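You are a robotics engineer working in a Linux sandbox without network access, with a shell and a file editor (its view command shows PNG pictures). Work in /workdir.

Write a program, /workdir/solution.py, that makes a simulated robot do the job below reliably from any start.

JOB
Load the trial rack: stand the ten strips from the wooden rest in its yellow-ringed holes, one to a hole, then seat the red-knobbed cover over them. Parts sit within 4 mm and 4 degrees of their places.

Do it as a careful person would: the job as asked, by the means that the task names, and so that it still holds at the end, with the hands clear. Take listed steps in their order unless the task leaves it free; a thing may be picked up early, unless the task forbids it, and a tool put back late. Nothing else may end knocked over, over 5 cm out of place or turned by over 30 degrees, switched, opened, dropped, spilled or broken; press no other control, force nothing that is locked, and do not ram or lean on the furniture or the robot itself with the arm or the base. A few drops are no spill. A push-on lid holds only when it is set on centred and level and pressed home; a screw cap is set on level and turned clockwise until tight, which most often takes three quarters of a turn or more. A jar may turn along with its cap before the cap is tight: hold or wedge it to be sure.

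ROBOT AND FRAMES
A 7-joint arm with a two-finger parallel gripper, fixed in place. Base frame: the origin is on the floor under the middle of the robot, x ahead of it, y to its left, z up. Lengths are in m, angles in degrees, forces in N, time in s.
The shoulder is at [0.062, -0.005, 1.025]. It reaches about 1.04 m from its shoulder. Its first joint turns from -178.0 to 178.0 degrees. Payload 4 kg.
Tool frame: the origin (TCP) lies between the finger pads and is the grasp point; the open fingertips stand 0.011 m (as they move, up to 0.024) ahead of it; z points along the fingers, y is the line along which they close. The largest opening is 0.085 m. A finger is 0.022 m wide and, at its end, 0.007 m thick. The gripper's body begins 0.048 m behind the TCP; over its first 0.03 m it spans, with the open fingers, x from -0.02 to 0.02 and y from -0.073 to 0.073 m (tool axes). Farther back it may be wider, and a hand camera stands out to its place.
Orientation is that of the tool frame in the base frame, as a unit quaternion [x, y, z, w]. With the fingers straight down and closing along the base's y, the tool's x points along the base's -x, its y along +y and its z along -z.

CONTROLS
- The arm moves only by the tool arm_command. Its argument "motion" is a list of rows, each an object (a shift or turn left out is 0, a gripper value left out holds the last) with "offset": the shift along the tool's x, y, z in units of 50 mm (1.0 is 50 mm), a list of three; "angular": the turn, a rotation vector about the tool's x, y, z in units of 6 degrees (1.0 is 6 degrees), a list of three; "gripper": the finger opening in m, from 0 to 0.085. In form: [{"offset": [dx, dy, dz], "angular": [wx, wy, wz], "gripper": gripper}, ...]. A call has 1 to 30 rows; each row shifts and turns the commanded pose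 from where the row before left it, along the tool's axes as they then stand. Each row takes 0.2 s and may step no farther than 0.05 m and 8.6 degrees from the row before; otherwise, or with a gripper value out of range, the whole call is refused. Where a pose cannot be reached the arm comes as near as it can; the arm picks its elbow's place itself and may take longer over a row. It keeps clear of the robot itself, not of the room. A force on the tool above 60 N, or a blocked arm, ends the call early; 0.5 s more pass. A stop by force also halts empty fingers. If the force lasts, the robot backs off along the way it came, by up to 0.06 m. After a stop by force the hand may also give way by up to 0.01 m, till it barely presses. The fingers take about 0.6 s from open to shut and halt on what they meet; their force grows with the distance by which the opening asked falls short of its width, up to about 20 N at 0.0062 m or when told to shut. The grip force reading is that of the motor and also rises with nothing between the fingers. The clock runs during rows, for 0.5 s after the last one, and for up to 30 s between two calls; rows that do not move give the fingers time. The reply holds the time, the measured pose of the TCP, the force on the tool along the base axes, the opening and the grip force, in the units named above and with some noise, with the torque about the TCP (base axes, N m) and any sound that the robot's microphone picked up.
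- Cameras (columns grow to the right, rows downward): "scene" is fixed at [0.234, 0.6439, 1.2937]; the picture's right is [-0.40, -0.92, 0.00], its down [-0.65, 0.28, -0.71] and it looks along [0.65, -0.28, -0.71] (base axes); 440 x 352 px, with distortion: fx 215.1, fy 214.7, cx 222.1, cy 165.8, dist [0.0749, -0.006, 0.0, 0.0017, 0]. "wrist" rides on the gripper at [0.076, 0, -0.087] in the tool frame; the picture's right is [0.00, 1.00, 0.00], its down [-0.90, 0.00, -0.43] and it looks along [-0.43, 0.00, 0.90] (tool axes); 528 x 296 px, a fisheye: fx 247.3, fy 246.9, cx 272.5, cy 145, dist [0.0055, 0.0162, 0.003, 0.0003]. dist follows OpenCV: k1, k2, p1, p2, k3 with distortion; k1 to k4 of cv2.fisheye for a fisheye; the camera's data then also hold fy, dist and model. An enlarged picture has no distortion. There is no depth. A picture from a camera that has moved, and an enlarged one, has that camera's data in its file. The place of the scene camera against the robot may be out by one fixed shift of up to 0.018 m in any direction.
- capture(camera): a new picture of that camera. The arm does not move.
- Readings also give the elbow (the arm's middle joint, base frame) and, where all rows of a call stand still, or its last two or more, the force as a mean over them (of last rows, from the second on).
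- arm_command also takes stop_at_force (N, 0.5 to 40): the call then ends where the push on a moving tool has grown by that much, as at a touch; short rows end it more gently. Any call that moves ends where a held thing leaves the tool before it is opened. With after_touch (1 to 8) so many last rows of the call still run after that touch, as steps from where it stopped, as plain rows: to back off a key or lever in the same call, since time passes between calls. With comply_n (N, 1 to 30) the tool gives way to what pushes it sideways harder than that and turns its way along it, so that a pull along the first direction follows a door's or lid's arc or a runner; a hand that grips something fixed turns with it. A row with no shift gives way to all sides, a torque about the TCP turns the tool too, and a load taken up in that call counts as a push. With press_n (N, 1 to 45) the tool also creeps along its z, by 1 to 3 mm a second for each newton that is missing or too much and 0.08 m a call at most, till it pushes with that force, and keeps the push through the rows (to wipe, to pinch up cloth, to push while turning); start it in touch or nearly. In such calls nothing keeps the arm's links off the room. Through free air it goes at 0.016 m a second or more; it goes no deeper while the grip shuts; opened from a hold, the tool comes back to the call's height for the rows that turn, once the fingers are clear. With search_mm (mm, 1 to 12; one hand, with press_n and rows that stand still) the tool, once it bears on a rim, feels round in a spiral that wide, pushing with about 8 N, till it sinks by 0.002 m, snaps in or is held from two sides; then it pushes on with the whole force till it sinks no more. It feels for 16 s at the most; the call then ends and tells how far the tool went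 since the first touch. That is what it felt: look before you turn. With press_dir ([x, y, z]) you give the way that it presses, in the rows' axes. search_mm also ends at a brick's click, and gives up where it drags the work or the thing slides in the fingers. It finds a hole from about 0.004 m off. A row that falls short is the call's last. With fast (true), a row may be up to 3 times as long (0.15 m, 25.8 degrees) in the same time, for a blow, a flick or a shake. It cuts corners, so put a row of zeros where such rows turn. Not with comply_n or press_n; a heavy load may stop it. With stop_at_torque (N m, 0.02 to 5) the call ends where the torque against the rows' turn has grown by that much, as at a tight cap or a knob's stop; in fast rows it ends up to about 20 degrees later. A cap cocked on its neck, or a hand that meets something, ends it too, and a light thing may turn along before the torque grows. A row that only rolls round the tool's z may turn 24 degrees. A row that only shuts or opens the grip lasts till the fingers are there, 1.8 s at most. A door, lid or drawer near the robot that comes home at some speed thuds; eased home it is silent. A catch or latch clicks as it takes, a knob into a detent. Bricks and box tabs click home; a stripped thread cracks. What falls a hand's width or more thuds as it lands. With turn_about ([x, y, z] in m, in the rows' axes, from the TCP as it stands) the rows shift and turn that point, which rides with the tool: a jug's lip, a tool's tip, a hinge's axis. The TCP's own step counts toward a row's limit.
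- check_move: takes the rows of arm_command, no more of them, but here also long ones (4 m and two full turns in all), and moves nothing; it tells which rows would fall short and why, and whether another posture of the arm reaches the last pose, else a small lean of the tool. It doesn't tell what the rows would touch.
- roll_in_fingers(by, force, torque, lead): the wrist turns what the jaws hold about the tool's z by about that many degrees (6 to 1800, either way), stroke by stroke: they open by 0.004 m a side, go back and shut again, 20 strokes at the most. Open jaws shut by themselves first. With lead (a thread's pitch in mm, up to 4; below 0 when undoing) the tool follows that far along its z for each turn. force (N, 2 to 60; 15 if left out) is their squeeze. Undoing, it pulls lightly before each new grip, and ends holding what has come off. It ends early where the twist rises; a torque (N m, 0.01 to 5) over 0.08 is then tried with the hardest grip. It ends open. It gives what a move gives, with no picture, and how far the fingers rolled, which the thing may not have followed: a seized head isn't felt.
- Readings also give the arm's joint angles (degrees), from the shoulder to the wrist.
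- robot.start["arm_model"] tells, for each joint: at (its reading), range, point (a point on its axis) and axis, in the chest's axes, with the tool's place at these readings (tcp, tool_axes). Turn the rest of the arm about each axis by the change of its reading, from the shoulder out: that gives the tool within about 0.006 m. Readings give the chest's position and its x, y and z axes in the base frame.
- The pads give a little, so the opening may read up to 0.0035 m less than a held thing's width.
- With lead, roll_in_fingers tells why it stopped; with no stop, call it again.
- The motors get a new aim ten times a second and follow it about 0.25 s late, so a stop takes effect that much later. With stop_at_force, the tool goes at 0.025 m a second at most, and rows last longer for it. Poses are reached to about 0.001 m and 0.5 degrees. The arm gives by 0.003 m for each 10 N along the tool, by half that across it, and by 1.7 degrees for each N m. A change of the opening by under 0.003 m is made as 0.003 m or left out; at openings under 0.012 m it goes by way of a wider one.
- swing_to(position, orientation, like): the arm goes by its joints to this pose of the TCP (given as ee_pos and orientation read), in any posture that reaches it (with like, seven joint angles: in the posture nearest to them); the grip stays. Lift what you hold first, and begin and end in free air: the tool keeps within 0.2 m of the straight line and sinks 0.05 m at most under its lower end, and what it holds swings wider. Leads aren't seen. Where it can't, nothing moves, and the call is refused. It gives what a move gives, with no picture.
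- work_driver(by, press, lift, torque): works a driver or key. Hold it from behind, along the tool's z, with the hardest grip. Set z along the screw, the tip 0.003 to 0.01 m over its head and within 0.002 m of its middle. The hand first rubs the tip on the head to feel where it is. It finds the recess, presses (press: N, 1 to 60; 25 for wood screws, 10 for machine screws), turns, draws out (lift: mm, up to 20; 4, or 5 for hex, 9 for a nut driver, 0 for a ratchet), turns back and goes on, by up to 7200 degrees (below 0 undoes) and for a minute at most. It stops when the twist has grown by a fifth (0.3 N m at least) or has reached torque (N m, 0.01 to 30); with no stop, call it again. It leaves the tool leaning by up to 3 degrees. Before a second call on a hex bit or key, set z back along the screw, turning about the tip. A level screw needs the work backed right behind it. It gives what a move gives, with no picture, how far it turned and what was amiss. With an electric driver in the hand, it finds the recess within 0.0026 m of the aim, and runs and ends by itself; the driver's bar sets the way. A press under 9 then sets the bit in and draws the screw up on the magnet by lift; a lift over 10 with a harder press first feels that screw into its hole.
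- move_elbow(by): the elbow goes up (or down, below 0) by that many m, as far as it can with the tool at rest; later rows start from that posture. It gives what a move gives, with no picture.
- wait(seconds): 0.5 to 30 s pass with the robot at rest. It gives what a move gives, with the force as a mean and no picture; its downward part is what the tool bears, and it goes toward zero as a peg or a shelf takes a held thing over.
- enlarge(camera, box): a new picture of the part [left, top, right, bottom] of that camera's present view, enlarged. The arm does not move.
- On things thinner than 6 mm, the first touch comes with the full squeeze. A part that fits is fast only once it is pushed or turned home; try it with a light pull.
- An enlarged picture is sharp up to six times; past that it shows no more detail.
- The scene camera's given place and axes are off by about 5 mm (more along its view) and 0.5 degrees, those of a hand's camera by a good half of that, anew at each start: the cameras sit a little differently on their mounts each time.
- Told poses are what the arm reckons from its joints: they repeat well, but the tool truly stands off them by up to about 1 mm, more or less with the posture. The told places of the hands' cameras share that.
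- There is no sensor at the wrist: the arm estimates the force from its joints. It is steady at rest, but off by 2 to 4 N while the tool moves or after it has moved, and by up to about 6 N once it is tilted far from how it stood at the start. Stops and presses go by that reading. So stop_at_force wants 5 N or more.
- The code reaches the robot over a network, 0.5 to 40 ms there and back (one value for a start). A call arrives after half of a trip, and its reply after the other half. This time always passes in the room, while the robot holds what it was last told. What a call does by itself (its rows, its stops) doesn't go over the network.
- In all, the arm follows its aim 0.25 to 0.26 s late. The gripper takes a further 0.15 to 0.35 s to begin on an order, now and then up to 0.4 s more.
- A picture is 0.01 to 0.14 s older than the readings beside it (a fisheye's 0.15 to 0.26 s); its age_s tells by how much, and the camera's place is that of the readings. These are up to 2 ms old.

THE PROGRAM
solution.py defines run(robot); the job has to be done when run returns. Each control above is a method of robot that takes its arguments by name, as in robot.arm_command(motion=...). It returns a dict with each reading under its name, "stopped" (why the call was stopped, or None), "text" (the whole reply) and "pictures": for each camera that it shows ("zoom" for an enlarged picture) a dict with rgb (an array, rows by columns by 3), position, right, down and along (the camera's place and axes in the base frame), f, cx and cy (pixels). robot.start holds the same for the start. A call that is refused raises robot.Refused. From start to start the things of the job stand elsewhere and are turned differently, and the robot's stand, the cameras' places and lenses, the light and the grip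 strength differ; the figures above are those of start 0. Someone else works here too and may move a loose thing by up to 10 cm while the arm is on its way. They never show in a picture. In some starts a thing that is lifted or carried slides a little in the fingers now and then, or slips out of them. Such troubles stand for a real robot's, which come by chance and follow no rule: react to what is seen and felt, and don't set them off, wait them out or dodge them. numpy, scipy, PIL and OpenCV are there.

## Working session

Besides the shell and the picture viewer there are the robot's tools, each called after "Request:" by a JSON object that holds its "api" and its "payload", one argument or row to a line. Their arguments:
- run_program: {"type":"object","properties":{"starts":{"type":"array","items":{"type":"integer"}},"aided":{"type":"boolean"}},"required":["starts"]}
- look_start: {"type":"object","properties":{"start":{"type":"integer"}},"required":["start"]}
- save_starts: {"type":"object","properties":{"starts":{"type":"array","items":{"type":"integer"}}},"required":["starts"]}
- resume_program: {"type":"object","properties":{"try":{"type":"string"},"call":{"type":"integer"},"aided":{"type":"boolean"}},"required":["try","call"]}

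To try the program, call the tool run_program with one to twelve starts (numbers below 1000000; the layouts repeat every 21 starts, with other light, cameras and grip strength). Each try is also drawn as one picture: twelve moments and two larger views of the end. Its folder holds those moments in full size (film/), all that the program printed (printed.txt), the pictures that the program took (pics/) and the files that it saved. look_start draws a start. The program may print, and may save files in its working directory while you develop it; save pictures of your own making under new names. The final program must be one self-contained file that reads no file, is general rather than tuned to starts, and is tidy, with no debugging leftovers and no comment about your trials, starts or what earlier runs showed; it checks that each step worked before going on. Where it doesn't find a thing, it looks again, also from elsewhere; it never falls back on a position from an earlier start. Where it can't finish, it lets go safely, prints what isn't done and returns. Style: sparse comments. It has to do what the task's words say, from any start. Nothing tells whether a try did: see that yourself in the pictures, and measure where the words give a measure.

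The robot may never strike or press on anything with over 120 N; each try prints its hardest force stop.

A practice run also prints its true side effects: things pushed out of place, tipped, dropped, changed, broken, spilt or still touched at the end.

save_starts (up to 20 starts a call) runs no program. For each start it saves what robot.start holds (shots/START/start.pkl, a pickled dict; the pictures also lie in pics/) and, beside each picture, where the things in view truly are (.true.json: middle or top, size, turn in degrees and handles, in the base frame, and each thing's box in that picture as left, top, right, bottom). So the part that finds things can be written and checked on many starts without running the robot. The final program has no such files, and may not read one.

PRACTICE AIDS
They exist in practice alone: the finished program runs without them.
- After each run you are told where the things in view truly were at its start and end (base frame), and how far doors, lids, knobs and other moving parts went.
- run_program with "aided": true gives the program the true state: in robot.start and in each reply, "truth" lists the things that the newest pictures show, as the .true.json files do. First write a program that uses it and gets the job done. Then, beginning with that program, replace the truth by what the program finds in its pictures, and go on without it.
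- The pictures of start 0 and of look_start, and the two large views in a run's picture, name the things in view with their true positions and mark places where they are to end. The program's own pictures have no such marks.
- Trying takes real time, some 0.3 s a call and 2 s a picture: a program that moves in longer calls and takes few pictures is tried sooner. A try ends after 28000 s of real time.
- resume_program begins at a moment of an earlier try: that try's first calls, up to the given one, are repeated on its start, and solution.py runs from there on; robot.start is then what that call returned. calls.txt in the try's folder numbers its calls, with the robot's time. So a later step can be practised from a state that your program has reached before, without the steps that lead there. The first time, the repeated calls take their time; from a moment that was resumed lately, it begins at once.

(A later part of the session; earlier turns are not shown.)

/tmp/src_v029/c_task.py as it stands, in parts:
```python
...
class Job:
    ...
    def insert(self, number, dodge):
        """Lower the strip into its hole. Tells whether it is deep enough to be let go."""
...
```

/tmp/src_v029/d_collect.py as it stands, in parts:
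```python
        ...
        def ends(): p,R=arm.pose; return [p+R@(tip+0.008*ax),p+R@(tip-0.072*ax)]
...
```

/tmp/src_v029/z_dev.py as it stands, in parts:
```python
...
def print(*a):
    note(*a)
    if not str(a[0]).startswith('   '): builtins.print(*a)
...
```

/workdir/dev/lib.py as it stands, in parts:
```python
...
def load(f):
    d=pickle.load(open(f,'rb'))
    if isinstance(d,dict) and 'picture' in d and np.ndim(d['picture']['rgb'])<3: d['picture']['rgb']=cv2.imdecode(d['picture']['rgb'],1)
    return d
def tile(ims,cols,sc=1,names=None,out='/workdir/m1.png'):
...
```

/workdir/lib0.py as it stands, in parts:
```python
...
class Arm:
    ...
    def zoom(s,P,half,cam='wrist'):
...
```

Request:
{"api": "run_program", "payload": {
  "starts": [160,161,162,163,164,165,166,167,168,169,170,171]
}}

```text
start 160: the program ran to its end; ended at 452 s after 225 calls; force stops 0; side effects: none; picture: runs/030_start160/film.png
truly, at the start (base frame, m): trial rack middle [0.678, 0.133, 0.775], turned 148.0 degrees; test strip middle [0.588, -0.115, 0.779], turned -8.0 degrees; test strip middle [0.581, -0.142, 0.779], turned -12.0 degrees; test strip middle [0.574, -0.169, 0.779], turned -11.0 degrees; test strip middle [0.571, -0.197, 0.779], turned -13.0 degrees; test strip middle [0.564, -0.224, 0.779], turned -7.0 degrees; test strip middle [0.686, -0.133, 0.779], turned -12.0 degrees; test strip middle [0.679, -0.16, 0.779], turned -7.0 degrees; test strip middle [0.677, -0.188, 0.779], turned -8.0 degrees; test strip middle [0.669, -0.215, 0.779], turned -10.0 degrees; test strip middle [0.666, -0.243, 0.779], turned -13.0 degrees; trial cover middle [0.629, 0.362, 0.782], turned 2.0 degrees
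truly, at the end (base frame, m): trial rack middle [0.678, 0.133, 0.775], turned 148.0 degrees; test strip middle [0.678, 0.089, 0.789], turned 51.0 degrees; test strip middle [0.7, 0.076, 0.789], turned 51.0 degrees; test strip middle [0.656, 0.102, 0.789], turned 51.0 degrees; test strip middle [0.634, 0.115, 0.789], turned 51.0 degrees; test strip middle [0.611, 0.128, 0.789], turned 51.0 degrees; trial cover middle [0.679, 0.134, 0.824], turned -32.0 degrees; spare strip middle [0.856, 0.207, 0.755], turned 93.0 degrees; top-up tub middle [0.88, 0.2, 0.775], turned 88.0 degrees; spare strip middle [0.866, 0.206, 0.755], turned 90.0 degrees; flask cup middle [0.82, 0.425, 0.982], turned 90.0 degrees; spare strip middle [0.876, 0.208, 0.755], turned 93.0 degrees; spare strip middle [0.886, 0.192, 0.755], turned 92.0 degrees; spare strip middle [0.895, 0.181, 0.755], turned 90.0 degrees; spare strip middle [0.905, 0.189, 0.755], turned 89.0 degrees; spare strip middle [0.915, 0.186, 0.755], turned 87.0 degrees

start 161: the program ran to its end; ended at 437 s after 231 calls; force stops 0; side effects: none; picture: runs/030_start161/film.png
truly, at the start (base frame, m): trial rack middle [0.761, 0.2, 0.775], turned 97.0 degrees; test strip middle [0.652, 0.028, 0.779], turned 3.0 degrees; test strip middle [0.651, 0.0, 0.779], turned 0.0 degrees; test strip middle [0.649, -0.028, 0.779], turned 1.0 degrees; test strip middle [0.651, -0.056, 0.779], turned -2.0 degrees; test strip middle [0.65, -0.084, 0.779], turned 4.0 degrees; test strip middle [0.751, 0.03, 0.779], turned 0.0 degrees; test strip middle [0.75, 0.002, 0.779], turned 4.0 degrees; test strip middle [0.754, -0.026, 0.779], turned 3.0 degrees; test strip middle [0.751, -0.054, 0.779], turned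 1.0 degrees; test strip middle [0.754, -0.082, 0.779], turned -1.0 degrees; trial cover middle [0.736, 0.453, 0.782], turned -85.0 degrees
truly, at the end (base frame, m): trial rack middle [0.761, 0.2, 0.775], turned 97.0 degrees; test strip middle [0.725, 0.173, 0.789], turned -2.0 degrees; test strip middle [0.727, 0.147, 0.789], turned -2.0 degrees; test strip middle [0.723, 0.2, 0.789], turned 63.0 degrees; test strip middle [0.719, 0.224, 0.789], turned -2.0 degrees; test strip middle [0.717, 0.25, 0.789], turned -2.0 degrees; trial cover middle [0.761, 0.201, 0.824], turned -83.0 degrees; wooden rest middle [0.701, -0.027, 0.764], turned -89.0 degrees; spare strip middle [0.956, 0.307, 0.755], turned 93.0 degrees; top-up tub middle [0.98, 0.3, 0.775], turned 88.0 degrees; spare strip middle [0.966, 0.307, 0.755], turned 90.0 degrees; spare strip middle [0.976, 0.308, 0.755], turned 93.0 degrees; spare strip middle [0.985, 0.293, 0.755], turned 92.0 degrees; spare strip middle [0.995, 0.282, 0.755], turned 90.0 degrees; spare strip middle [1.005, 0.29, 0.755], turned 89.0 degrees; flask cup middle [0.92, 0.525, 0.982], turned 90.0 degrees

start 162: the program ran to its end; ended at 460 s after 221 calls; force stops 0; side effects: none; picture: runs/030_start162/film.png
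truly, at the start (base frame, m): trial rack middle [0.649, 0.299, 0.775], turned 120.0 degrees; test strip middle [0.603, 0.084, 0.779], turned 14.0 degrees; test strip middle [0.607, 0.057, 0.779], turned 11.0 degrees; test strip middle [0.61, 0.029, 0.779], turned 11.0 degrees; test strip middle [0.618, 0.002, 0.779], turned 9.0 degrees; test strip middle [0.622, -0.026, 0.779], turned 15.0 degrees; test strip middle [0.7, 0.105, 0.779], turned 10.0 degrees; test strip middle [0.704, 0.077, 0.779], turned 15.0 degrees; test strip middle [0.713, 0.05, 0.779], turned 14.0 degrees; test strip middle [0.716, 0.022, 0.779], turned 12.0 degrees; test strip middle [0.723, -0.005, 0.779], turned 9.0 degrees; trial cover middle [0.651, 0.535, 0.782], turned 2.0 degrees; wooden rest middle [0.662, 0.04, 0.764], turned -78.0 degrees
truly, at the end (base frame, m): trial rack middle [0.649, 0.299, 0.775], turned 120.0 degrees; test strip middle [0.64, 0.238, 0.789], turned 90.0 degrees; test strip middle [0.626, 0.26, 0.789], turned 11.0 degrees; test strip middle [0.614, 0.281, 0.789], turned 90.0 degrees; test strip middle [0.601, 0.305, 0.789], turned 11.0 degrees; test strip middle [0.588, 0.327, 0.789], turned 11.0 degrees; trial cover middle [0.65, 0.299, 0.824], turned -60.0 degrees; wooden rest middle [0.662, 0.04, 0.764], turned -78.0 degrees; spare strip middle [0.856, 0.407, 0.755], turned 93.0 degrees; spare strip middle [0.866, 0.406, 0.755], turned 90.0 degrees; top-up tub middle [0.88, 0.4, 0.775], turned 88.0 degrees; spare strip middle [0.876, 0.408, 0.755], turned 93.0 degrees; spare strip middle [0.885, 0.393, 0.755], turned 92.0 degrees; spare strip middle [0.895, 0.382, 0.755], turned 90.0 degrees; spare strip middle [0.905, 0.389, 0.755], turned 89.0 degrees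; flask cup middle [0.82, 0.625, 0.982], turned 90.0 degrees

start 163: the program ran to its end; ended at 488 s after 226 calls; force stops 0; side effects: none; picture: runs/030_start163/film.png
truly, at the start (base frame, m): trial rack middle [0.686, 0.063, 0.775], turned -168.0 degrees; test strip middle [0.579, -0.142, 0.779], turned 16.0 degrees; test strip middle [0.584, -0.17, 0.779], turned 13.0 degrees; test strip middle [0.588, -0.198, 0.779], turned 13.0 degrees; test strip middle [0.597, -0.224, 0.779], turned 11.0 degrees; test strip middle [0.602, -0.252, 0.779], turned 17.0 degrees; test strip middle [0.676, -0.118, 0.779], turned 12.0 degrees; test strip middle [0.681, -0.146, 0.779], turned 17.0 degrees; test strip middle [0.69, -0.172, 0.779], turned 16.0 degrees; test strip middle [0.694, -0.2, 0.779], turned 14.0 degrees; test strip middle [0.703, -0.227, 0.779], turned 11.0 degrees; trial cover middle [0.658, 0.35, 0.782], turned -81.0 degrees; wooden rest middle [0.64, -0.185, 0.764], turned -76.0 degrees
truly, at the end (base frame, m): trial rack middle [0.686, 0.063, 0.775], turned -168.0 degrees; test strip middle [0.641, 0.014, 0.789], turned 140.0 degrees; test strip middle [0.667, 0.02, 0.789], turned 140.0 degrees; test strip middle [0.691, 0.025, 0.789], turned 140.0 degrees; test strip middle [0.716, 0.03, 0.789], turned 140.0 degrees; test strip middle [0.742, 0.034, 0.789], turned 140.0 degrees; trial cover middle [0.687, 0.064, 0.824], turned -168.0 degrees; spare strip middle [0.846, 0.195, 0.755], turned 91.0 degrees; wooden rest middle [0.64, -0.185, 0.764], turned -76.0 degrees; spare strip middle [0.856, 0.207, 0.755], turned 93.0 degrees; top-up tub middle [0.88, 0.2, 0.775], turned 88.0 degrees; spare strip middle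 [0.866, 0.206, 0.755], turned 90.0 degrees; spare strip middle [0.876, 0.208, 0.755], turned 93.0 degrees; spare strip middle [0.886, 0.193, 0.755], turned 92.0 degrees; spare strip middle [0.895, 0.182, 0.755], turned 90.0 degrees; spare strip middle [0.905, 0.189, 0.755], turned 89.0 degrees
truly, parts that move: digital scale tare button slides from 0 (shut) to 2 (open) mm: -0 at the start, -0 to -0 on the way, -0 at the end

start 164: the program ran to its end; ended at 451 s after 225 calls; force stops 0; side effects: none; picture: runs/030_start164/film.png
truly, at the start (base frame, m): trial rack middle [0.623, 0.281, 0.775], turned -23.0 degrees; test strip middle [0.623, 0.088, 0.779], turned 11.0 degrees; test strip middle [0.626, 0.06, 0.779], turned 8.0 degrees; test strip middle [0.628, 0.032, 0.779], turned 8.0 degrees; test strip middle [0.634, 0.004, 0.779], turned 6.0 degrees; test strip middle [0.637, -0.024, 0.779], turned 12.0 degrees; test strip middle [0.721, 0.103, 0.779], turned 8.0 degrees; test strip middle [0.724, 0.075, 0.779], turned 12.0 degrees; test strip middle [0.732, 0.048, 0.779], turned 11.0 degrees; test strip middle [0.733, 0.02, 0.779], turned 9.0 degrees; test strip middle [0.739, -0.007, 0.779], turned 6.0 degrees; trial cover middle [0.546, 0.564, 0.782], turned -90.0 degrees; wooden rest middle [0.68, 0.04, 0.764], turned -81.0 degrees
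truly, at the end (base frame, m): trial rack middle [0.623, 0.281, 0.775], turned -23.0 degrees; test strip middle [0.642, 0.316, 0.789], turned -134.0 degrees; test strip middle [0.618, 0.325, 0.789], turned -134.0 degrees; test strip middle [0.595, 0.335, 0.789], turned -134.0 degrees; trial cover middle [0.624, 0.281, 0.824], turned -23.0 degrees; wooden rest middle [0.68, 0.04, 0.764], turned -81.0 degrees; spare strip middle [0.806, 0.407, 0.755], turned 93.0 degrees; top-up tub middle [0.83, 0.4, 0.775], turned 88.0 degrees; spare strip middle [0.816, 0.406, 0.755], turned 90.0 degrees; spare strip middle [0.826, 0.408, 0.755], turned 93.0 degrees; spare strip middle [0.835, 0.393, 0.755], turned 92.0 degrees; spare strip middle [0.845, 0.382, 0.755], turned 90.0 degrees; spare strip middle [0.855, 0.389, 0.755], turned 89.0 degrees; spare strip middle [0.865, 0.386, 0.755], turned 87.0 degrees; flask cup middle [0.77, 0.625, 0.982], turned 90.0 degrees; digital scale middle [0.93, 0.2, 0.759], turned 90.0 degrees

start 165: the program ran to its end; ended at 496 s after 226 calls; force stops 0; side effects: none; picture: runs/030_start165/film.png
truly, at the start (base frame, m): trial rack middle [0.64, 0.135, 0.775], turned -179.0 degrees; test strip middle [0.498, -0.049, 0.779], turned 14.0 degrees; test strip middle [0.502, -0.076, 0.779], turned 10.0 degrees; test strip middle [0.505, -0.104, 0.779], turned 11.0 degrees; test strip middle [0.513, -0.131, 0.779], turned 9.0 degrees; test strip middle [0.517, -0.159, 0.779], turned 15.0 degrees; test strip middle [0.595, -0.029, 0.779], turned 10.0 degrees; test strip middle [0.6, -0.056, 0.779], turned 15.0 degrees; test strip middle [0.608, -0.083, 0.779], turned 14.0 degrees; test strip middle [0.611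, -0.111, 0.779], turned 12.0 degrees; test strip middle [0.618, -0.138, 0.779], turned 9.0 degrees; trial cover middle [0.582, 0.366, 0.782], turned 174.0 degrees; wooden rest middle [0.557, -0.094, 0.764], turned -78.0 degrees
truly, at the end (base frame, m): trial rack middle [0.64, 0.135, 0.775], turned -179.0 degrees; test strip middle [0.587, 0.095, 0.789], turned 83.0 degrees; test strip middle [0.613, 0.096, 0.789], turned 79.0 degrees; test strip middle [0.637, 0.096, 0.789], turned 84.0 degrees; test strip middle [0.663, 0.096, 0.789], turned 79.0 degrees; test strip middle [0.689, 0.097, 0.789], turned 84.0 degrees; trial cover middle [0.64, 0.135, 0.824], turned -179.0 degrees; spare strip middle [0.796, 0.245, 0.755], turned 91.0 degrees; wooden rest middle [0.557, -0.094, 0.764], turned -78.0 degrees; spare strip middle [0.806, 0.257, 0.755], turned 93.0 degrees; top-up tub middle [0.83, 0.25, 0.775], turned 88.0 degrees; spare strip middle [0.816, 0.256, 0.755], turned 90.0 degrees; spare strip middle [0.826, 0.258, 0.755], turned 93.0 degrees; spare strip middle [0.836, 0.243, 0.755], turned 92.0 degrees; spare strip middle [0.845, 0.232, 0.755], turned 90.0 degrees; spare strip middle [0.855, 0.239, 0.755], turned 89.0 degrees

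start 166: the program ran to its end; ended at 445 s after 221 calls; force stops 0; side effects: none; picture: runs/030_start166/film.png
truly, at the start (base frame, m): trial rack middle [0.668, 0.235, 0.775], turned -113.0 degrees; test strip middle [0.556, 0.051, 0.779], turned -7.0 degrees; test strip middle [0.55, 0.023, 0.779], turned -11.0 degrees; test strip middle [0.542, -0.004, 0.779], turned -10.0 degrees; test strip middle [0.54, -0.032, 0.779], turned -12.0 degrees; test strip middle [0.533, -0.059, 0.779], turned -6.0 degrees; test strip middle [0.654, 0.035, 0.779], turned -11.0 degrees; test strip middle [0.648, 0.007, 0.779], turned -6.0 degrees; test strip middle [0.646, -0.021, 0.779], turned -7.0 degrees; test strip middle [0.639, -0.048, 0.779], turned -9.0 degrees; test strip middle [0.636, -0.076, 0.779], turned -12.0 degrees; trial cover middle [0.628, 0.503, 0.782], turned -79.0 degrees
truly, at the end (base frame, m): trial rack middle [0.668, 0.235, 0.775], turned -113.0 degrees; test strip middle [0.703, 0.217, 0.789], turned 146.0 degrees; test strip middle [0.693, 0.193, 0.789], turned 146.0 degrees; test strip middle [0.683, 0.169, 0.789], turned -90.0 degrees; trial cover middle [0.668, 0.235, 0.824], turned -113.0 degrees; wooden rest middle [0.594, -0.012, 0.764], turned -99.0 degrees; spare strip middle [0.856, 0.357, 0.755], turned 93.0 degrees; top-up tub middle [0.88, 0.35, 0.775], turned 88.0 degrees; spare strip middle [0.866, 0.356, 0.755], turned 90.0 degrees; spare strip middle [0.876, 0.358, 0.755], turned 93.0 degrees; spare strip middle [0.886, 0.342, 0.755], turned 92.0 degrees; spare strip middle [0.895, 0.331, 0.755], turned 90.0 degrees; spare strip middle [0.905, 0.339, 0.755], turned 89.0 degrees; spare strip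 middle [0.915, 0.336, 0.755], turned 87.0 degrees; flask cup middle [0.82, 0.575, 0.982], turned 90.0 degrees; vacuum flask middle [0.82, 0.575, 0.876], turned 90.0 degrees

start 167: the program ran to its end; ended at 438 s after 230 calls; force stops 0; side effects: none; picture: runs/030_start167/film.png
truly, at the start (base frame, m): trial rack middle [0.575, 0.186, 0.775], turned 178.0 degrees; test strip middle [0.572, 0.067, 0.779], turned -3.0 degrees; test strip middle [0.568, 0.039, 0.779], turned -6.0 degrees; test strip middle [0.563, 0.012, 0.779], turned -6.0 degrees; test strip middle [0.563, -0.017, 0.779], turned -8.0 degrees; test strip middle [0.558, -0.044, 0.779], turned -2.0 degrees; test strip middle [0.671, 0.058, 0.779], turned -6.0 degrees; test strip middle [0.667, 0.031, 0.779], turned -2.0 degrees; trial cover middle [0.596, 0.432, 0.782], turned 178.0 degrees; heaped strip middle [0.718, -0.33, 0.759], turned 117.0 degrees; heaped strip middle [0.718, -0.333, 0.757], turned 84.0 degrees; heaped strip middle [0.738, -0.322, 0.761], turned 133.0 degrees; heaped strip middle [0.725, -0.39, 0.753], turned 128.0 degrees; heaped strip middle [0.731, -0.397, 0.761], turned 136.0 degrees; heaped strip middle [0.731, -0.429, 0.774], turned 131.0 degrees; heaped strip middle [0.728, -0.404, 0.753], turned 128.0 degrees
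truly, at the end (base frame, m): trial rack middle [0.575, 0.186, 0.775], turned 178.0 degrees; test strip middle [0.519, 0.149, 0.789], turned 89.0 degrees; test strip middle [0.545, 0.148, 0.789], turned 76.0 degrees; test strip middle [0.57, 0.148, 0.789], turned 89.0 degrees; test strip middle [0.595, 0.147, 0.789], turned 89.0 degrees; test strip middle [0.622, 0.147, 0.789], turned 76.0 degrees; trial cover middle [0.574, 0.186, 0.824], turned 178.0 degrees; wooden rest middle [0.616, 0.007, 0.764], turned -95.0 degrees; spare strip middle [0.816, 0.356, 0.755], turned 90.0 degrees; top-up tub middle [0.83, 0.35, 0.775], turned 88.0 degrees; spare strip middle [0.826, 0.358, 0.755], turned 93.0 degrees; spare strip middle [0.835, 0.343, 0.755], turned 92.0 degrees; spare strip middle [0.845, 0.332, 0.755], turned 90.0 degrees; spare strip middle [0.855, 0.339, 0.755], turned 89.0 degrees; spare strip middle [0.865, 0.336, 0.755], turned 87.0 degrees

start 168: the program ran to its end; ended at 490 s after 244 calls; force stops 0; side effects: none; picture: runs/030_start168/film.png
truly, at the start (base frame, m): trial rack middle [0.59, 0.117, 0.775], turned -88.0 degrees; test strip middle [0.671, -0.064, 0.779], turned 14.0 degrees; test strip middle [0.675, -0.091, 0.779], turned 11.0 degrees; test strip middle [0.678, -0.119, 0.779], turned 11.0 degrees; test strip middle [0.686, -0.146, 0.779], turned 9.0 degrees; test strip middle [0.69, -0.174, 0.779], turned 15.0 degrees; test strip middle [0.767, -0.043, 0.779], turned 10.0 degrees; test strip middle [0.772, -0.071, 0.779], turned 15.0 degrees; test strip middle [0.781, -0.097, 0.779], turned 14.0 degrees; test strip middle [0.784, -0.125, 0.779], turned 12.0 degrees; test strip middle [0.791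, -0.152, 0.779], turned 9.0 degrees; trial cover middle [0.638, 0.361, 0.782], turned 95.0 degrees; wooden rest middle [0.729, -0.108, 0.764], turned -78.0 degrees
truly, at the end (base frame, m): trial rack middle [0.59, 0.117, 0.775], turned -88.0 degrees; test strip middle [0.629, 0.062, 0.789], turned 87.0 degrees; test strip middle [0.629, 0.089, 0.789], turned 118.0 degrees; test strip middle [0.628, 0.114, 0.789], turned 118.0 degrees; test strip middle [0.628, 0.139, 0.789], turned 118.0 degrees; test strip middle [0.627, 0.165, 0.789], turned 118.0 degrees; trial cover middle [0.589, 0.115, 0.824], turned 91.0 degrees; wooden rest middle [0.729, -0.108, 0.764], turned -78.0 degrees; spare strip middle [0.866, 0.256, 0.755], turned 90.0 degrees; top-up tub middle [0.88, 0.25, 0.775], turned 88.0 degrees; spare strip middle [0.876, 0.258, 0.755], turned 93.0 degrees; spare strip middle [0.886, 0.242, 0.755], turned 92.0 degrees; spare strip middle [0.895, 0.231, 0.755], turned 90.0 degrees; spare strip middle [0.905, 0.239, 0.755], turned 89.0 degrees; flask cup middle [0.82, 0.475, 0.982], turned 90.0 degrees

start 169: the program ran to its end; ended at 438 s after 221 calls; force stops 0; side effects: none; picture: runs/030_start169/film.png
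truly, at the start (base frame, m): trial rack middle [0.692, 0.111, 0.775], turned 102.0 degrees; test strip middle [0.66, -0.055, 0.779], turned -6.0 degrees; test strip middle [0.654, -0.083, 0.779], turned -9.0 degrees; test strip middle [0.648, -0.11, 0.779], turned -9.0 degrees; test strip middle [0.646, -0.138, 0.779], turned -11.0 degrees; test strip middle [0.64, -0.166, 0.779], turned -5.0 degrees; test strip middle [0.758, -0.069, 0.779], turned -9.0 degrees; test strip middle [0.753, -0.096, 0.779], turned -5.0 degrees; test strip middle [0.752, -0.124, 0.779], turned -6.0 degrees; test strip middle [0.745, -0.152, 0.779], turned -8.0 degrees; test strip middle [0.743, -0.18, 0.779], turned -10.0 degrees; trial cover middle [0.606, 0.37, 0.782], turned 98.0 degrees; wooden rest middle [0.7, -0.117, 0.764], turned -98.0 degrees
truly, at the end (base frame, m): trial rack middle [0.692, 0.111, 0.775], turned 102.0 degrees; test strip middle [0.664, 0.055, 0.789], turned 6.0 degrees; test strip middle [0.659, 0.081, 0.789], turned 71.0 degrees; test strip middle [0.653, 0.105, 0.789], turned 71.0 degrees; test strip middle [0.648, 0.13, 0.789], turned 71.0 degrees; test strip middle [0.643, 0.155, 0.789], turned 6.0 degrees; trial cover middle [0.692, 0.111, 0.824], turned 102.0 degrees; spare strip middle [0.846, 0.195, 0.755], turned 91.0 degrees; spare strip middle [0.856, 0.207, 0.755], turned 93.0 degrees; wooden rest middle [0.7, -0.117, 0.764], turned -98.0 degrees; top-up tub middle [0.88, 0.2, 0.775], turned 88.0 degrees; spare strip middle [0.866, 0.206, 0.755], turned 90.0 degrees; spare strip middle [0.876, 0.208, 0.755], turned 93.0 degrees; spare strip middle [0.886, 0.193, 0.755], turned 92.0 degrees; spare strip middle [0.895, 0.182, 0.755], turned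 90.0 degrees; flask cup middle [0.82, 0.425, 0.982], turned 90.0 degrees

start 170: the program ran to its end; ended at 433 s after 225 calls; force stops 0; side effects: none; picture: runs/030_start170/film.png
truly, at the start (base frame, m): trial rack middle [0.561, 0.116, 0.775], turned -167.0 degrees; test strip middle [0.642, -0.039, 0.779], turned -4.0 degrees; test strip middle [0.638, -0.067, 0.779], turned -7.0 degrees; test strip middle [0.632, -0.094, 0.779], turned -6.0 degrees; test strip middle [0.632, -0.122, 0.779], turned -9.0 degrees; test strip middle [0.627, -0.15, 0.779], turned -3.0 degrees; test strip middle [0.741, -0.049, 0.779], turned -7.0 degrees; test strip middle [0.737, -0.077, 0.779], turned -3.0 degrees; test strip middle [0.737, -0.105, 0.779], turned -4.0 degrees; test strip middle [0.731, -0.132, 0.779], turned -6.0 degrees; test strip middle [0.73, -0.16, 0.779], turned -8.0 degrees; trial cover middle [0.611, 0.353, 0.782], turned -95.0 degrees; flask cup middle [0.77, 0.475, 0.982], turned 90.0 degrees; vacuum flask middle [0.77, 0.475, 0.876], turned 90.0 degrees
truly, at the end (base frame, m): trial rack middle [0.561, 0.116, 0.775], turned -167.0 degrees; test strip middle [0.567, 0.079, 0.789], turned 90.0 degrees; test strip middle [0.542, 0.072, 0.789], turned -97.0 degrees; test strip middle [0.517, 0.066, 0.789], turned 90.0 degrees; test strip middle [0.591, 0.085, 0.789], turned -97.0 degrees; test strip middle [0.617, 0.09, 0.789], turned -97.0 degrees; trial cover middle [0.56, 0.117, 0.824], turned -166.0 degrees; wooden rest middle [0.685, -0.1, 0.764], turned -96.0 degrees; spare strip middle [0.816, 0.256, 0.755], turned 90.0 degrees; top-up tub middle [0.83, 0.25, 0.775], turned 88.0 degrees; spare strip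 middle [0.826, 0.258, 0.755], turned 93.0 degrees; spare strip middle [0.836, 0.243, 0.755], turned 92.0 degrees; spare strip middle [0.845, 0.232, 0.755], turned 90.0 degrees; spare strip middle [0.855, 0.239, 0.755], turned 89.0 degrees; flask cup middle [0.77, 0.475, 0.982], turned 90.0 degrees; spare strip middle [0.865, 0.236, 0.755], turned 87.0 degrees

start 171: the program ran to its end; ended at 442 s after 222 calls; force stops 0; side effects: none; picture: runs/030_start171/film.png
truly, at the start (base frame, m): trial rack middle [0.681, 0.199, 0.775], turned -163.0 degrees; test strip middle [0.668, 0.046, 0.779], turned 2.0 degrees; test strip middle [0.666, 0.018, 0.779], turned -1.0 degrees; test strip middle [0.663, -0.01, 0.779], turned -1.0 degrees; test strip middle [0.664, -0.066, 0.779], turned 3.0 degrees; test strip middle [0.767, -0.066, 0.779], turned -3.0 degrees; trial cover middle [0.688, 0.45, 0.782], turned -73.0 degrees; wooden rest middle [0.716, -0.01, 0.764], turned -90.0 degrees; heaped strip middle [0.818, -0.38, 0.759], turned 117.0 degrees; heaped strip middle [0.838, -0.372, 0.761], turned 133.0 degrees
truly, at the end (base frame, m): trial rack middle [0.681, 0.199, 0.775], turned -163.0 degrees; test strip middle [0.738, 0.177, 0.789], turned 88.0 degrees; test strip middle [0.665, 0.153, 0.789], turned -95.0 degrees; test strip middle [0.64, 0.146, 0.789], turned 88.0 degrees; test strip middle [0.689, 0.162, 0.789], turned 88.0 degrees; test strip middle [0.713, 0.169, 0.789], turned 88.0 degrees; trial cover middle [0.68, 0.2, 0.824], turned -163.0 degrees; wooden rest middle [0.716, -0.01, 0.764], turned -90.0 degrees; spare strip middle [0.906, 0.307, 0.755], turned 93.0 degrees; spare strip middle [0.916, 0.306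, 0.755], turned 90.0 degrees; top-up tub middle [0.93, 0.3, 0.775], turned 88.0 degrees; spare strip middle [0.926, 0.308, 0.755], turned 93.0 degrees; spare strip middle [0.935, 0.293, 0.755], turned 92.0 degrees; spare strip middle [0.945, 0.282, 0.755], turned 90.0 degrees; flask cup middle [0.87, 0.525, 0.982], turned 90.0 degrees; spare strip middle [0.955, 0.289, 0.755], turned 89.0 degrees
```

```bash
cd /workdir && cat runs/030_start*/printed.txt | head; for s in $(seq 160 171); do echo -n "$s: z=$(ls runs/030_start$s/pics | grep -c zoom.png) w=$(ls runs/030_start$s/pics | grep -c wrist.png) "; ls runs/030_start$s/pics | grep png | tail -14 | sed 's/.png//; s/_zoom/z/; s/_wrist/W/; s/_scene/S/' | tr '\n' ' '; echo; done
cat > /tmp/t.py <<'E'
import sys; sys.path.insert(0,'/workdir/dev')
from lib import *
import os
ims=[];names=[];ends=[]
for d in sorted(glob.glob('/workdir/runs/030_start*')):
    fs=sorted(glob.glob(d+'/pics/*zoom.png'))
    im=cv2.imread(fs[-3])[...,::-1]
    h,w=im.shape[:2]
    c=im[int(h*.25):int(h*.75),int(w*.25):int(w*.75)]
    ims.append(cv2.resize(c,(480,480),interpolation=cv2.INTER_CUBIC));names.append(d[-3:])
tile(ims[:6],3,1,names[:6],'/workdir/m1.png')
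tile(ims[6:],3,1,names[6:],'/workdir/m2.png')
names=[]
for d in sorted(glob.glob('/workdir/runs/029_start*')+glob.glob('/workdir/runs/030_start*')):
    fs=sorted(glob.glob(d+'/pics/*zoom.png'))
    ends.append(cv2.resize(cv2.imread(fs[-1])[...,::-1],(260,260),interpolation=cv2.INTER_AREA));names.append(d[-3:])
tile(ends,6,1,names,'/workdir/m3.png')
E
python3 /tmp/t.py
```

```text
160: z=38 w=5 184z 190z 194z 203z 209z 213z 222z 228z 232z 236z 238W 249W 253W 262z 
161: z=38 w=5 189z 195z 199z 209z 215z 219z 228z 233z 237z 242z 244W 254W 259W 267z 
162: z=37 w=5 181z 187z 191z 200z 206z 210z 219z 225z 229z 233z 235W 246W 250W 259z 
163: z=37 w=5 184z 189z 194z 203z 208z 213z 222z 227z 231z 236z 238W 248W 252W 261z 
164: z=37 w=6 187z 192z 200z 206z 210z 219z 225z 229z 233W 237z 239W 249W 254W 262z 
165: z=37 w=5 181z 187z 192z 201z 207z 211z 221z 226z 231z 235z 237W 247W 252W 260z 
166: z=37 w=5 180z 186z 190z 199z 205z 209z 218z 223z 228z 232z 234W 245W 249W 257z 
167: z=39 w=5 191z 196z 204z 210z 214z 224z 227z 233z 237z 241z 243W 254W 258W 267z 
168: z=41 w=6 210z 219z 224z 228z 233z 235W 244z 249z 253z 257z 259W 270W 274W 282z 
169: z=37 w=5 180z 185z 190z 199z 204z 209z 217z 223z 227z 232z 234W 244W 248W 257z 
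170: z=38 w=5 187z 192z 201z 206z 211z 220z 222z 228z 232z 236z 238W 249W 253W 262z 
171: z=37 w=5 181z 186z 191z 200z 205z 210z 218z 224z 228z 232z 234W 245W 249W 258z 
```

View /workdir/m1.png

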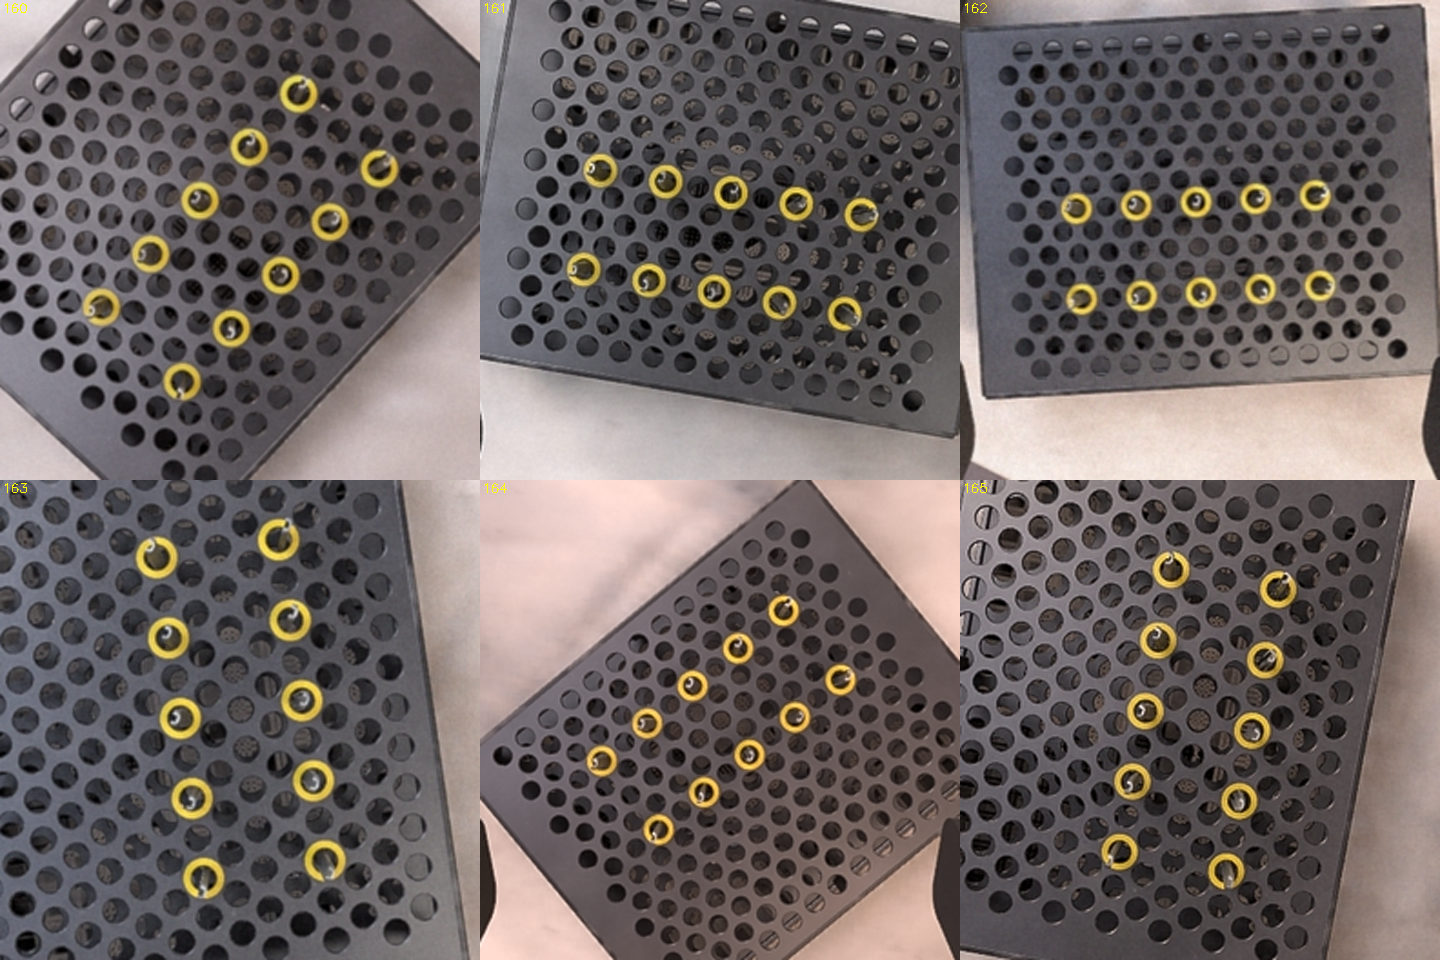

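View /workdir/m2.png

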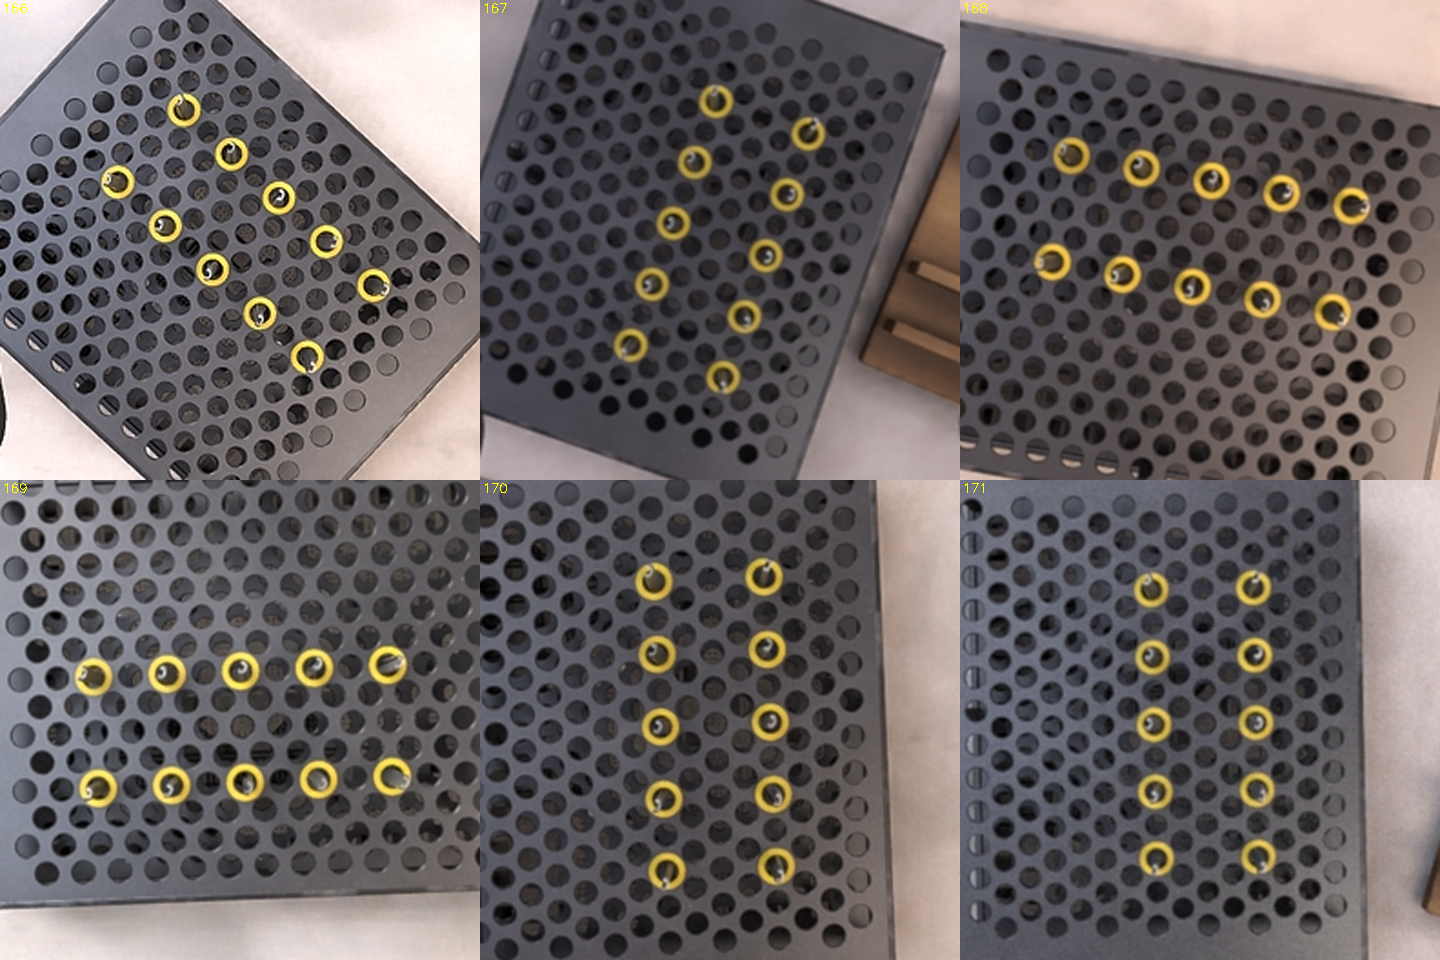

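View /workdir/m3.png

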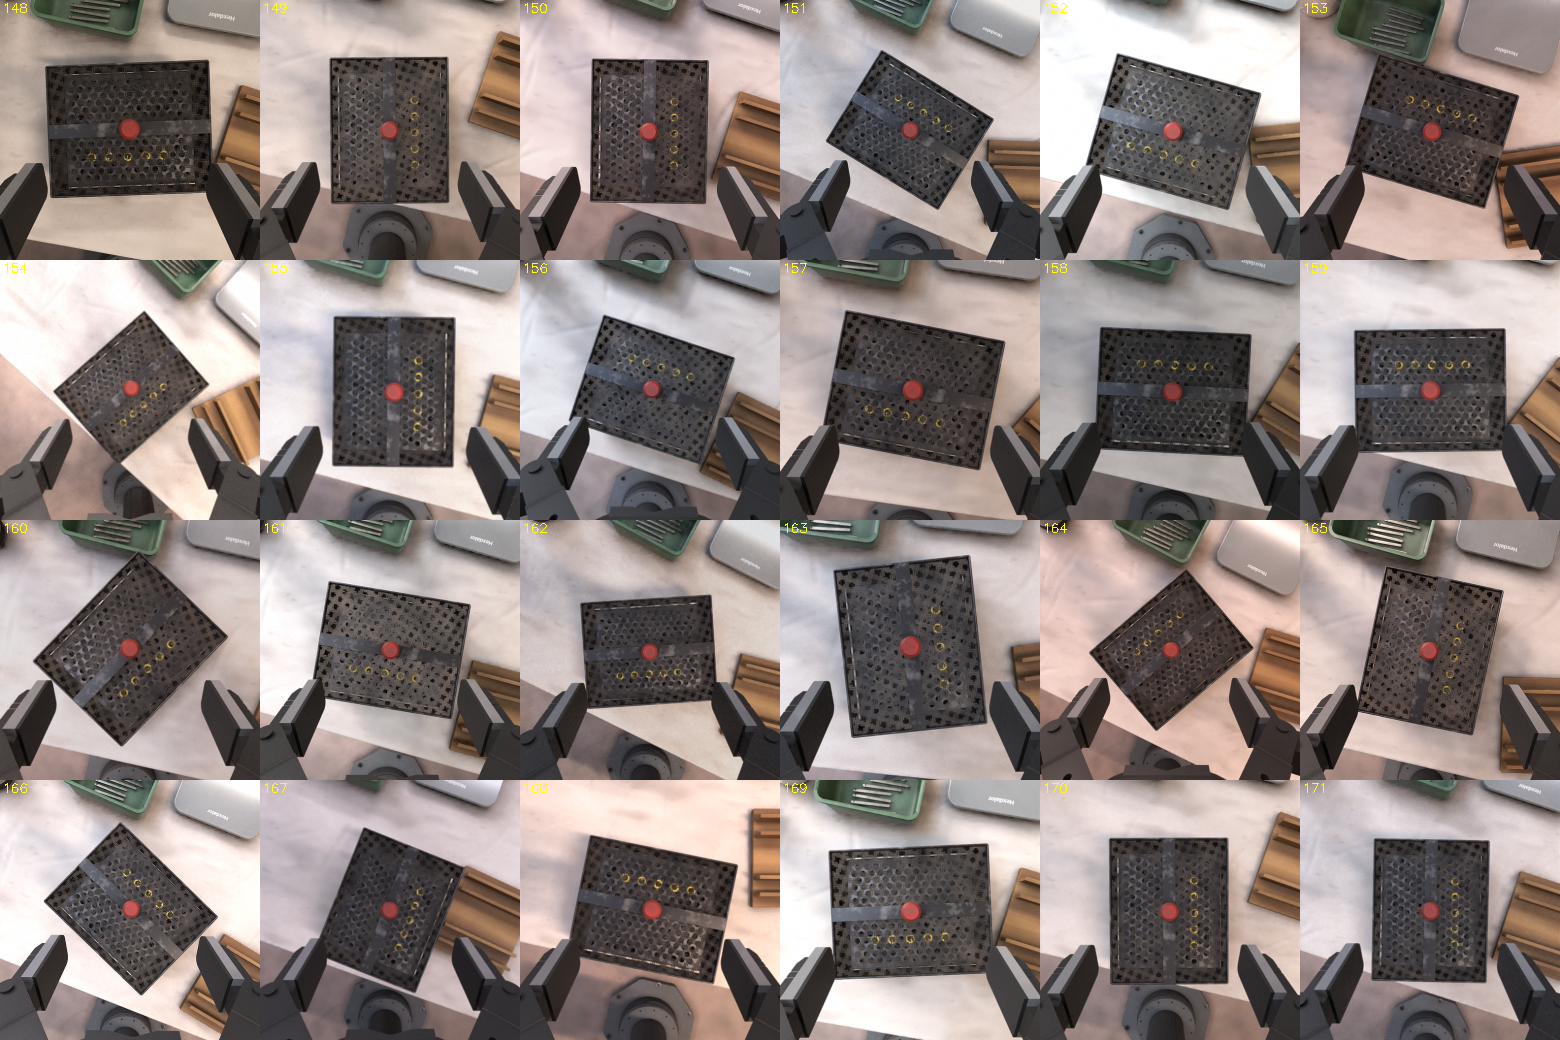

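```bash
cd /workdir && cat > /tmp/t.py <<'E'
import sys; sys.path.insert(0,'/workdir/dev')
from lib import *
import os,json
pairs=[];names=[]
for d in sorted(glob.glob('/workdir/runs/029_start*')+glob.glob('/workdir/runs/030_start*')):
    fs=sorted(glob.glob(d+'/pics/*zoom.png'))
    J=[json.load(open(f[:-3]+'json')) for f in fs]
    n=[int(os.path.basename(f)[:3]) for f in fs]
    # kinds by the way the camera looks
    kind=['L' if j['along'][2]>-0.6 else 'D' for j in J]
    s=''.join(kind)
    extra=[]
    i=0
    while i<len(s):
        if s[i]=='L':
            k=i
            while k<len(s) and s[k]=='L': k+=1
            if k-i!=2: extra.append(n[i:k])
            if k-i>2:
                for f in fs[i:k]: pairs.append(cv2.resize(cv2.imread(f)[...,::-1],(260,260),interpolation=cv2.INTER_AREA)); names.append(d[-3:]+'/'+os.path.basename(f)[:3])
            i=k
        else: i+=1
    print(d[-3:],s,extra)
tile(pairs,6,1,names,'/workdir/m1.png')
fs=[f for f in sorted(glob.glob('/workdir/runs/030_start168/pics/*.png')) if int(os.path.basename(f)[:3])>=228]
ims=[]
for f in fs:
    im=cv2.imread(f)[...,::-1]; k=330/max(im.shape[:2]); ims.append(cv2.resize(im,None,fx=k,fy=k,interpolation=cv2.INTER_AREA))
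tile(ims[:8],4,1,[os.path.basename(f)[:-4] for f in fs],'/workdir/m2.png')
E
python3 /tmp/t.py; sed -n 194,215p runs/030_start168/calls.txt | awk '{printf "%s:%s:%s ",$1,$2,$4}'
```

```text
148 DDDDDLLDLLDLLDLLLDLLLDLLDLLDLLDLLDLLDDD [[100, 106, 112], [126, 129, 135]]
149 DDDDDLLDLLDLLLDLLDLLDLLDLLDLLDLLDLLDDD [[82, 84, 90]]
150 DDDDDLLDLLDLLDLLDLLDLLDLLDLLDLLDLLDDD []
151 DDDDDLLDLLDLLDLLDLLDLLDLLDLLDLLDLLDDD []
152 DDDDDLLDLLDLLDLLDLLDLLDLLDLLDLLDLLLDDDDDDD [[220, 223, 228]]
153 DDDDDLLDLLDLLDLLDLLDLLDLLDLLLDLLDLLDDD [[189, 191, 196]]
154 DDDDDLLDLLDLLDLLDLLDLLDLLLLDLLLDLLDLLDDDDDDD [[162, 164, 167, 173], [186, 189, 195]]
155 DDDDDLLDLLDLLDLLDLLDLLDLLDLLDLLDLLDDD []
156 DDDDDLLDLLDLLDLLDLLDLLDLLDLLDLLDLLDDD []
157 DDDDDLLDLLDLLDLLDLLDLLDLLDLLDLLDLLDDD []
158 DDDDDLLDLLDLLDLLDLLDLLDLLDLLDLLDLLDDD []
159 DDDDDLLDLLDLLDLLDLLDLLDLLDLLDLLDLLDDD []
160 DDDDDLLDLLDLLLDLLDLLDLLDLLDLLDLLDLLDDD [[81, 83, 89]]
161 DDDDDLLLDLLDLLDLLDLLDLLDLLDLLDLLDLLDDD [[39, 45, 51]]
162 DDDDDLLDLLDLLDLLDLLDLLDLLDLLDLLDLLDDD []
163 DDDDDLLDLLDLLDLLDLLDLLDLLDLLDLLDLLDDD []
164 DDDDDLLDLLDLLDLLDLLDLLDLLDLLDLLDLLDDD []
165 DDDDDLLDLLDLLDLLDLLDLLDLLDLLDLLDLLDDD []
166 DDDDDLLDLLDLLDLLDLLDLLDLLDLLDLLDLLDDD []
167 DDDDDLLDLLDLLLDLLDLLDLLDLLDLLDLLDLLLDDD [[82, 85, 91], [224, 227, 233]]
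168 DDDDDLLDLLDLLDLLDLLDLLDLLDLLDLLDLLDDDDDDD []
169 DDDDDLLDLLDLLDLLDLLDLLDLLDLLDLLDLLDDD []
170 DDDDDLLDLLDLLDLLDLLDLLDLLDLLDLLDLLLDDD [[220, 222, 228]]
171 DDDDDLLDLLDLLDLLDLLDLLDLLDLLDLLDLLDDD []
194:419.6:arm_command 195:421.5:swing_to 196:423.6:arm_command 197:423.6:enlarge 198:425.6:arm_command 199:425.6:capture 200:426.6:arm_command 201:428.7:arm_command 202:430.1:arm_command 203:431.2:arm_command 204:432.9:arm_command 205:435.1:arm_command 206:437.0:swing_to 207:439.1:arm_command 208:439.2:enlarge 209:440.8:arm_command 210:442.4:swing_to 211:444.5:arm_command 212:444.6:enlarge 213:445.5:arm_command 214:448.1:swing_to 215:449.6:arm_command 
```

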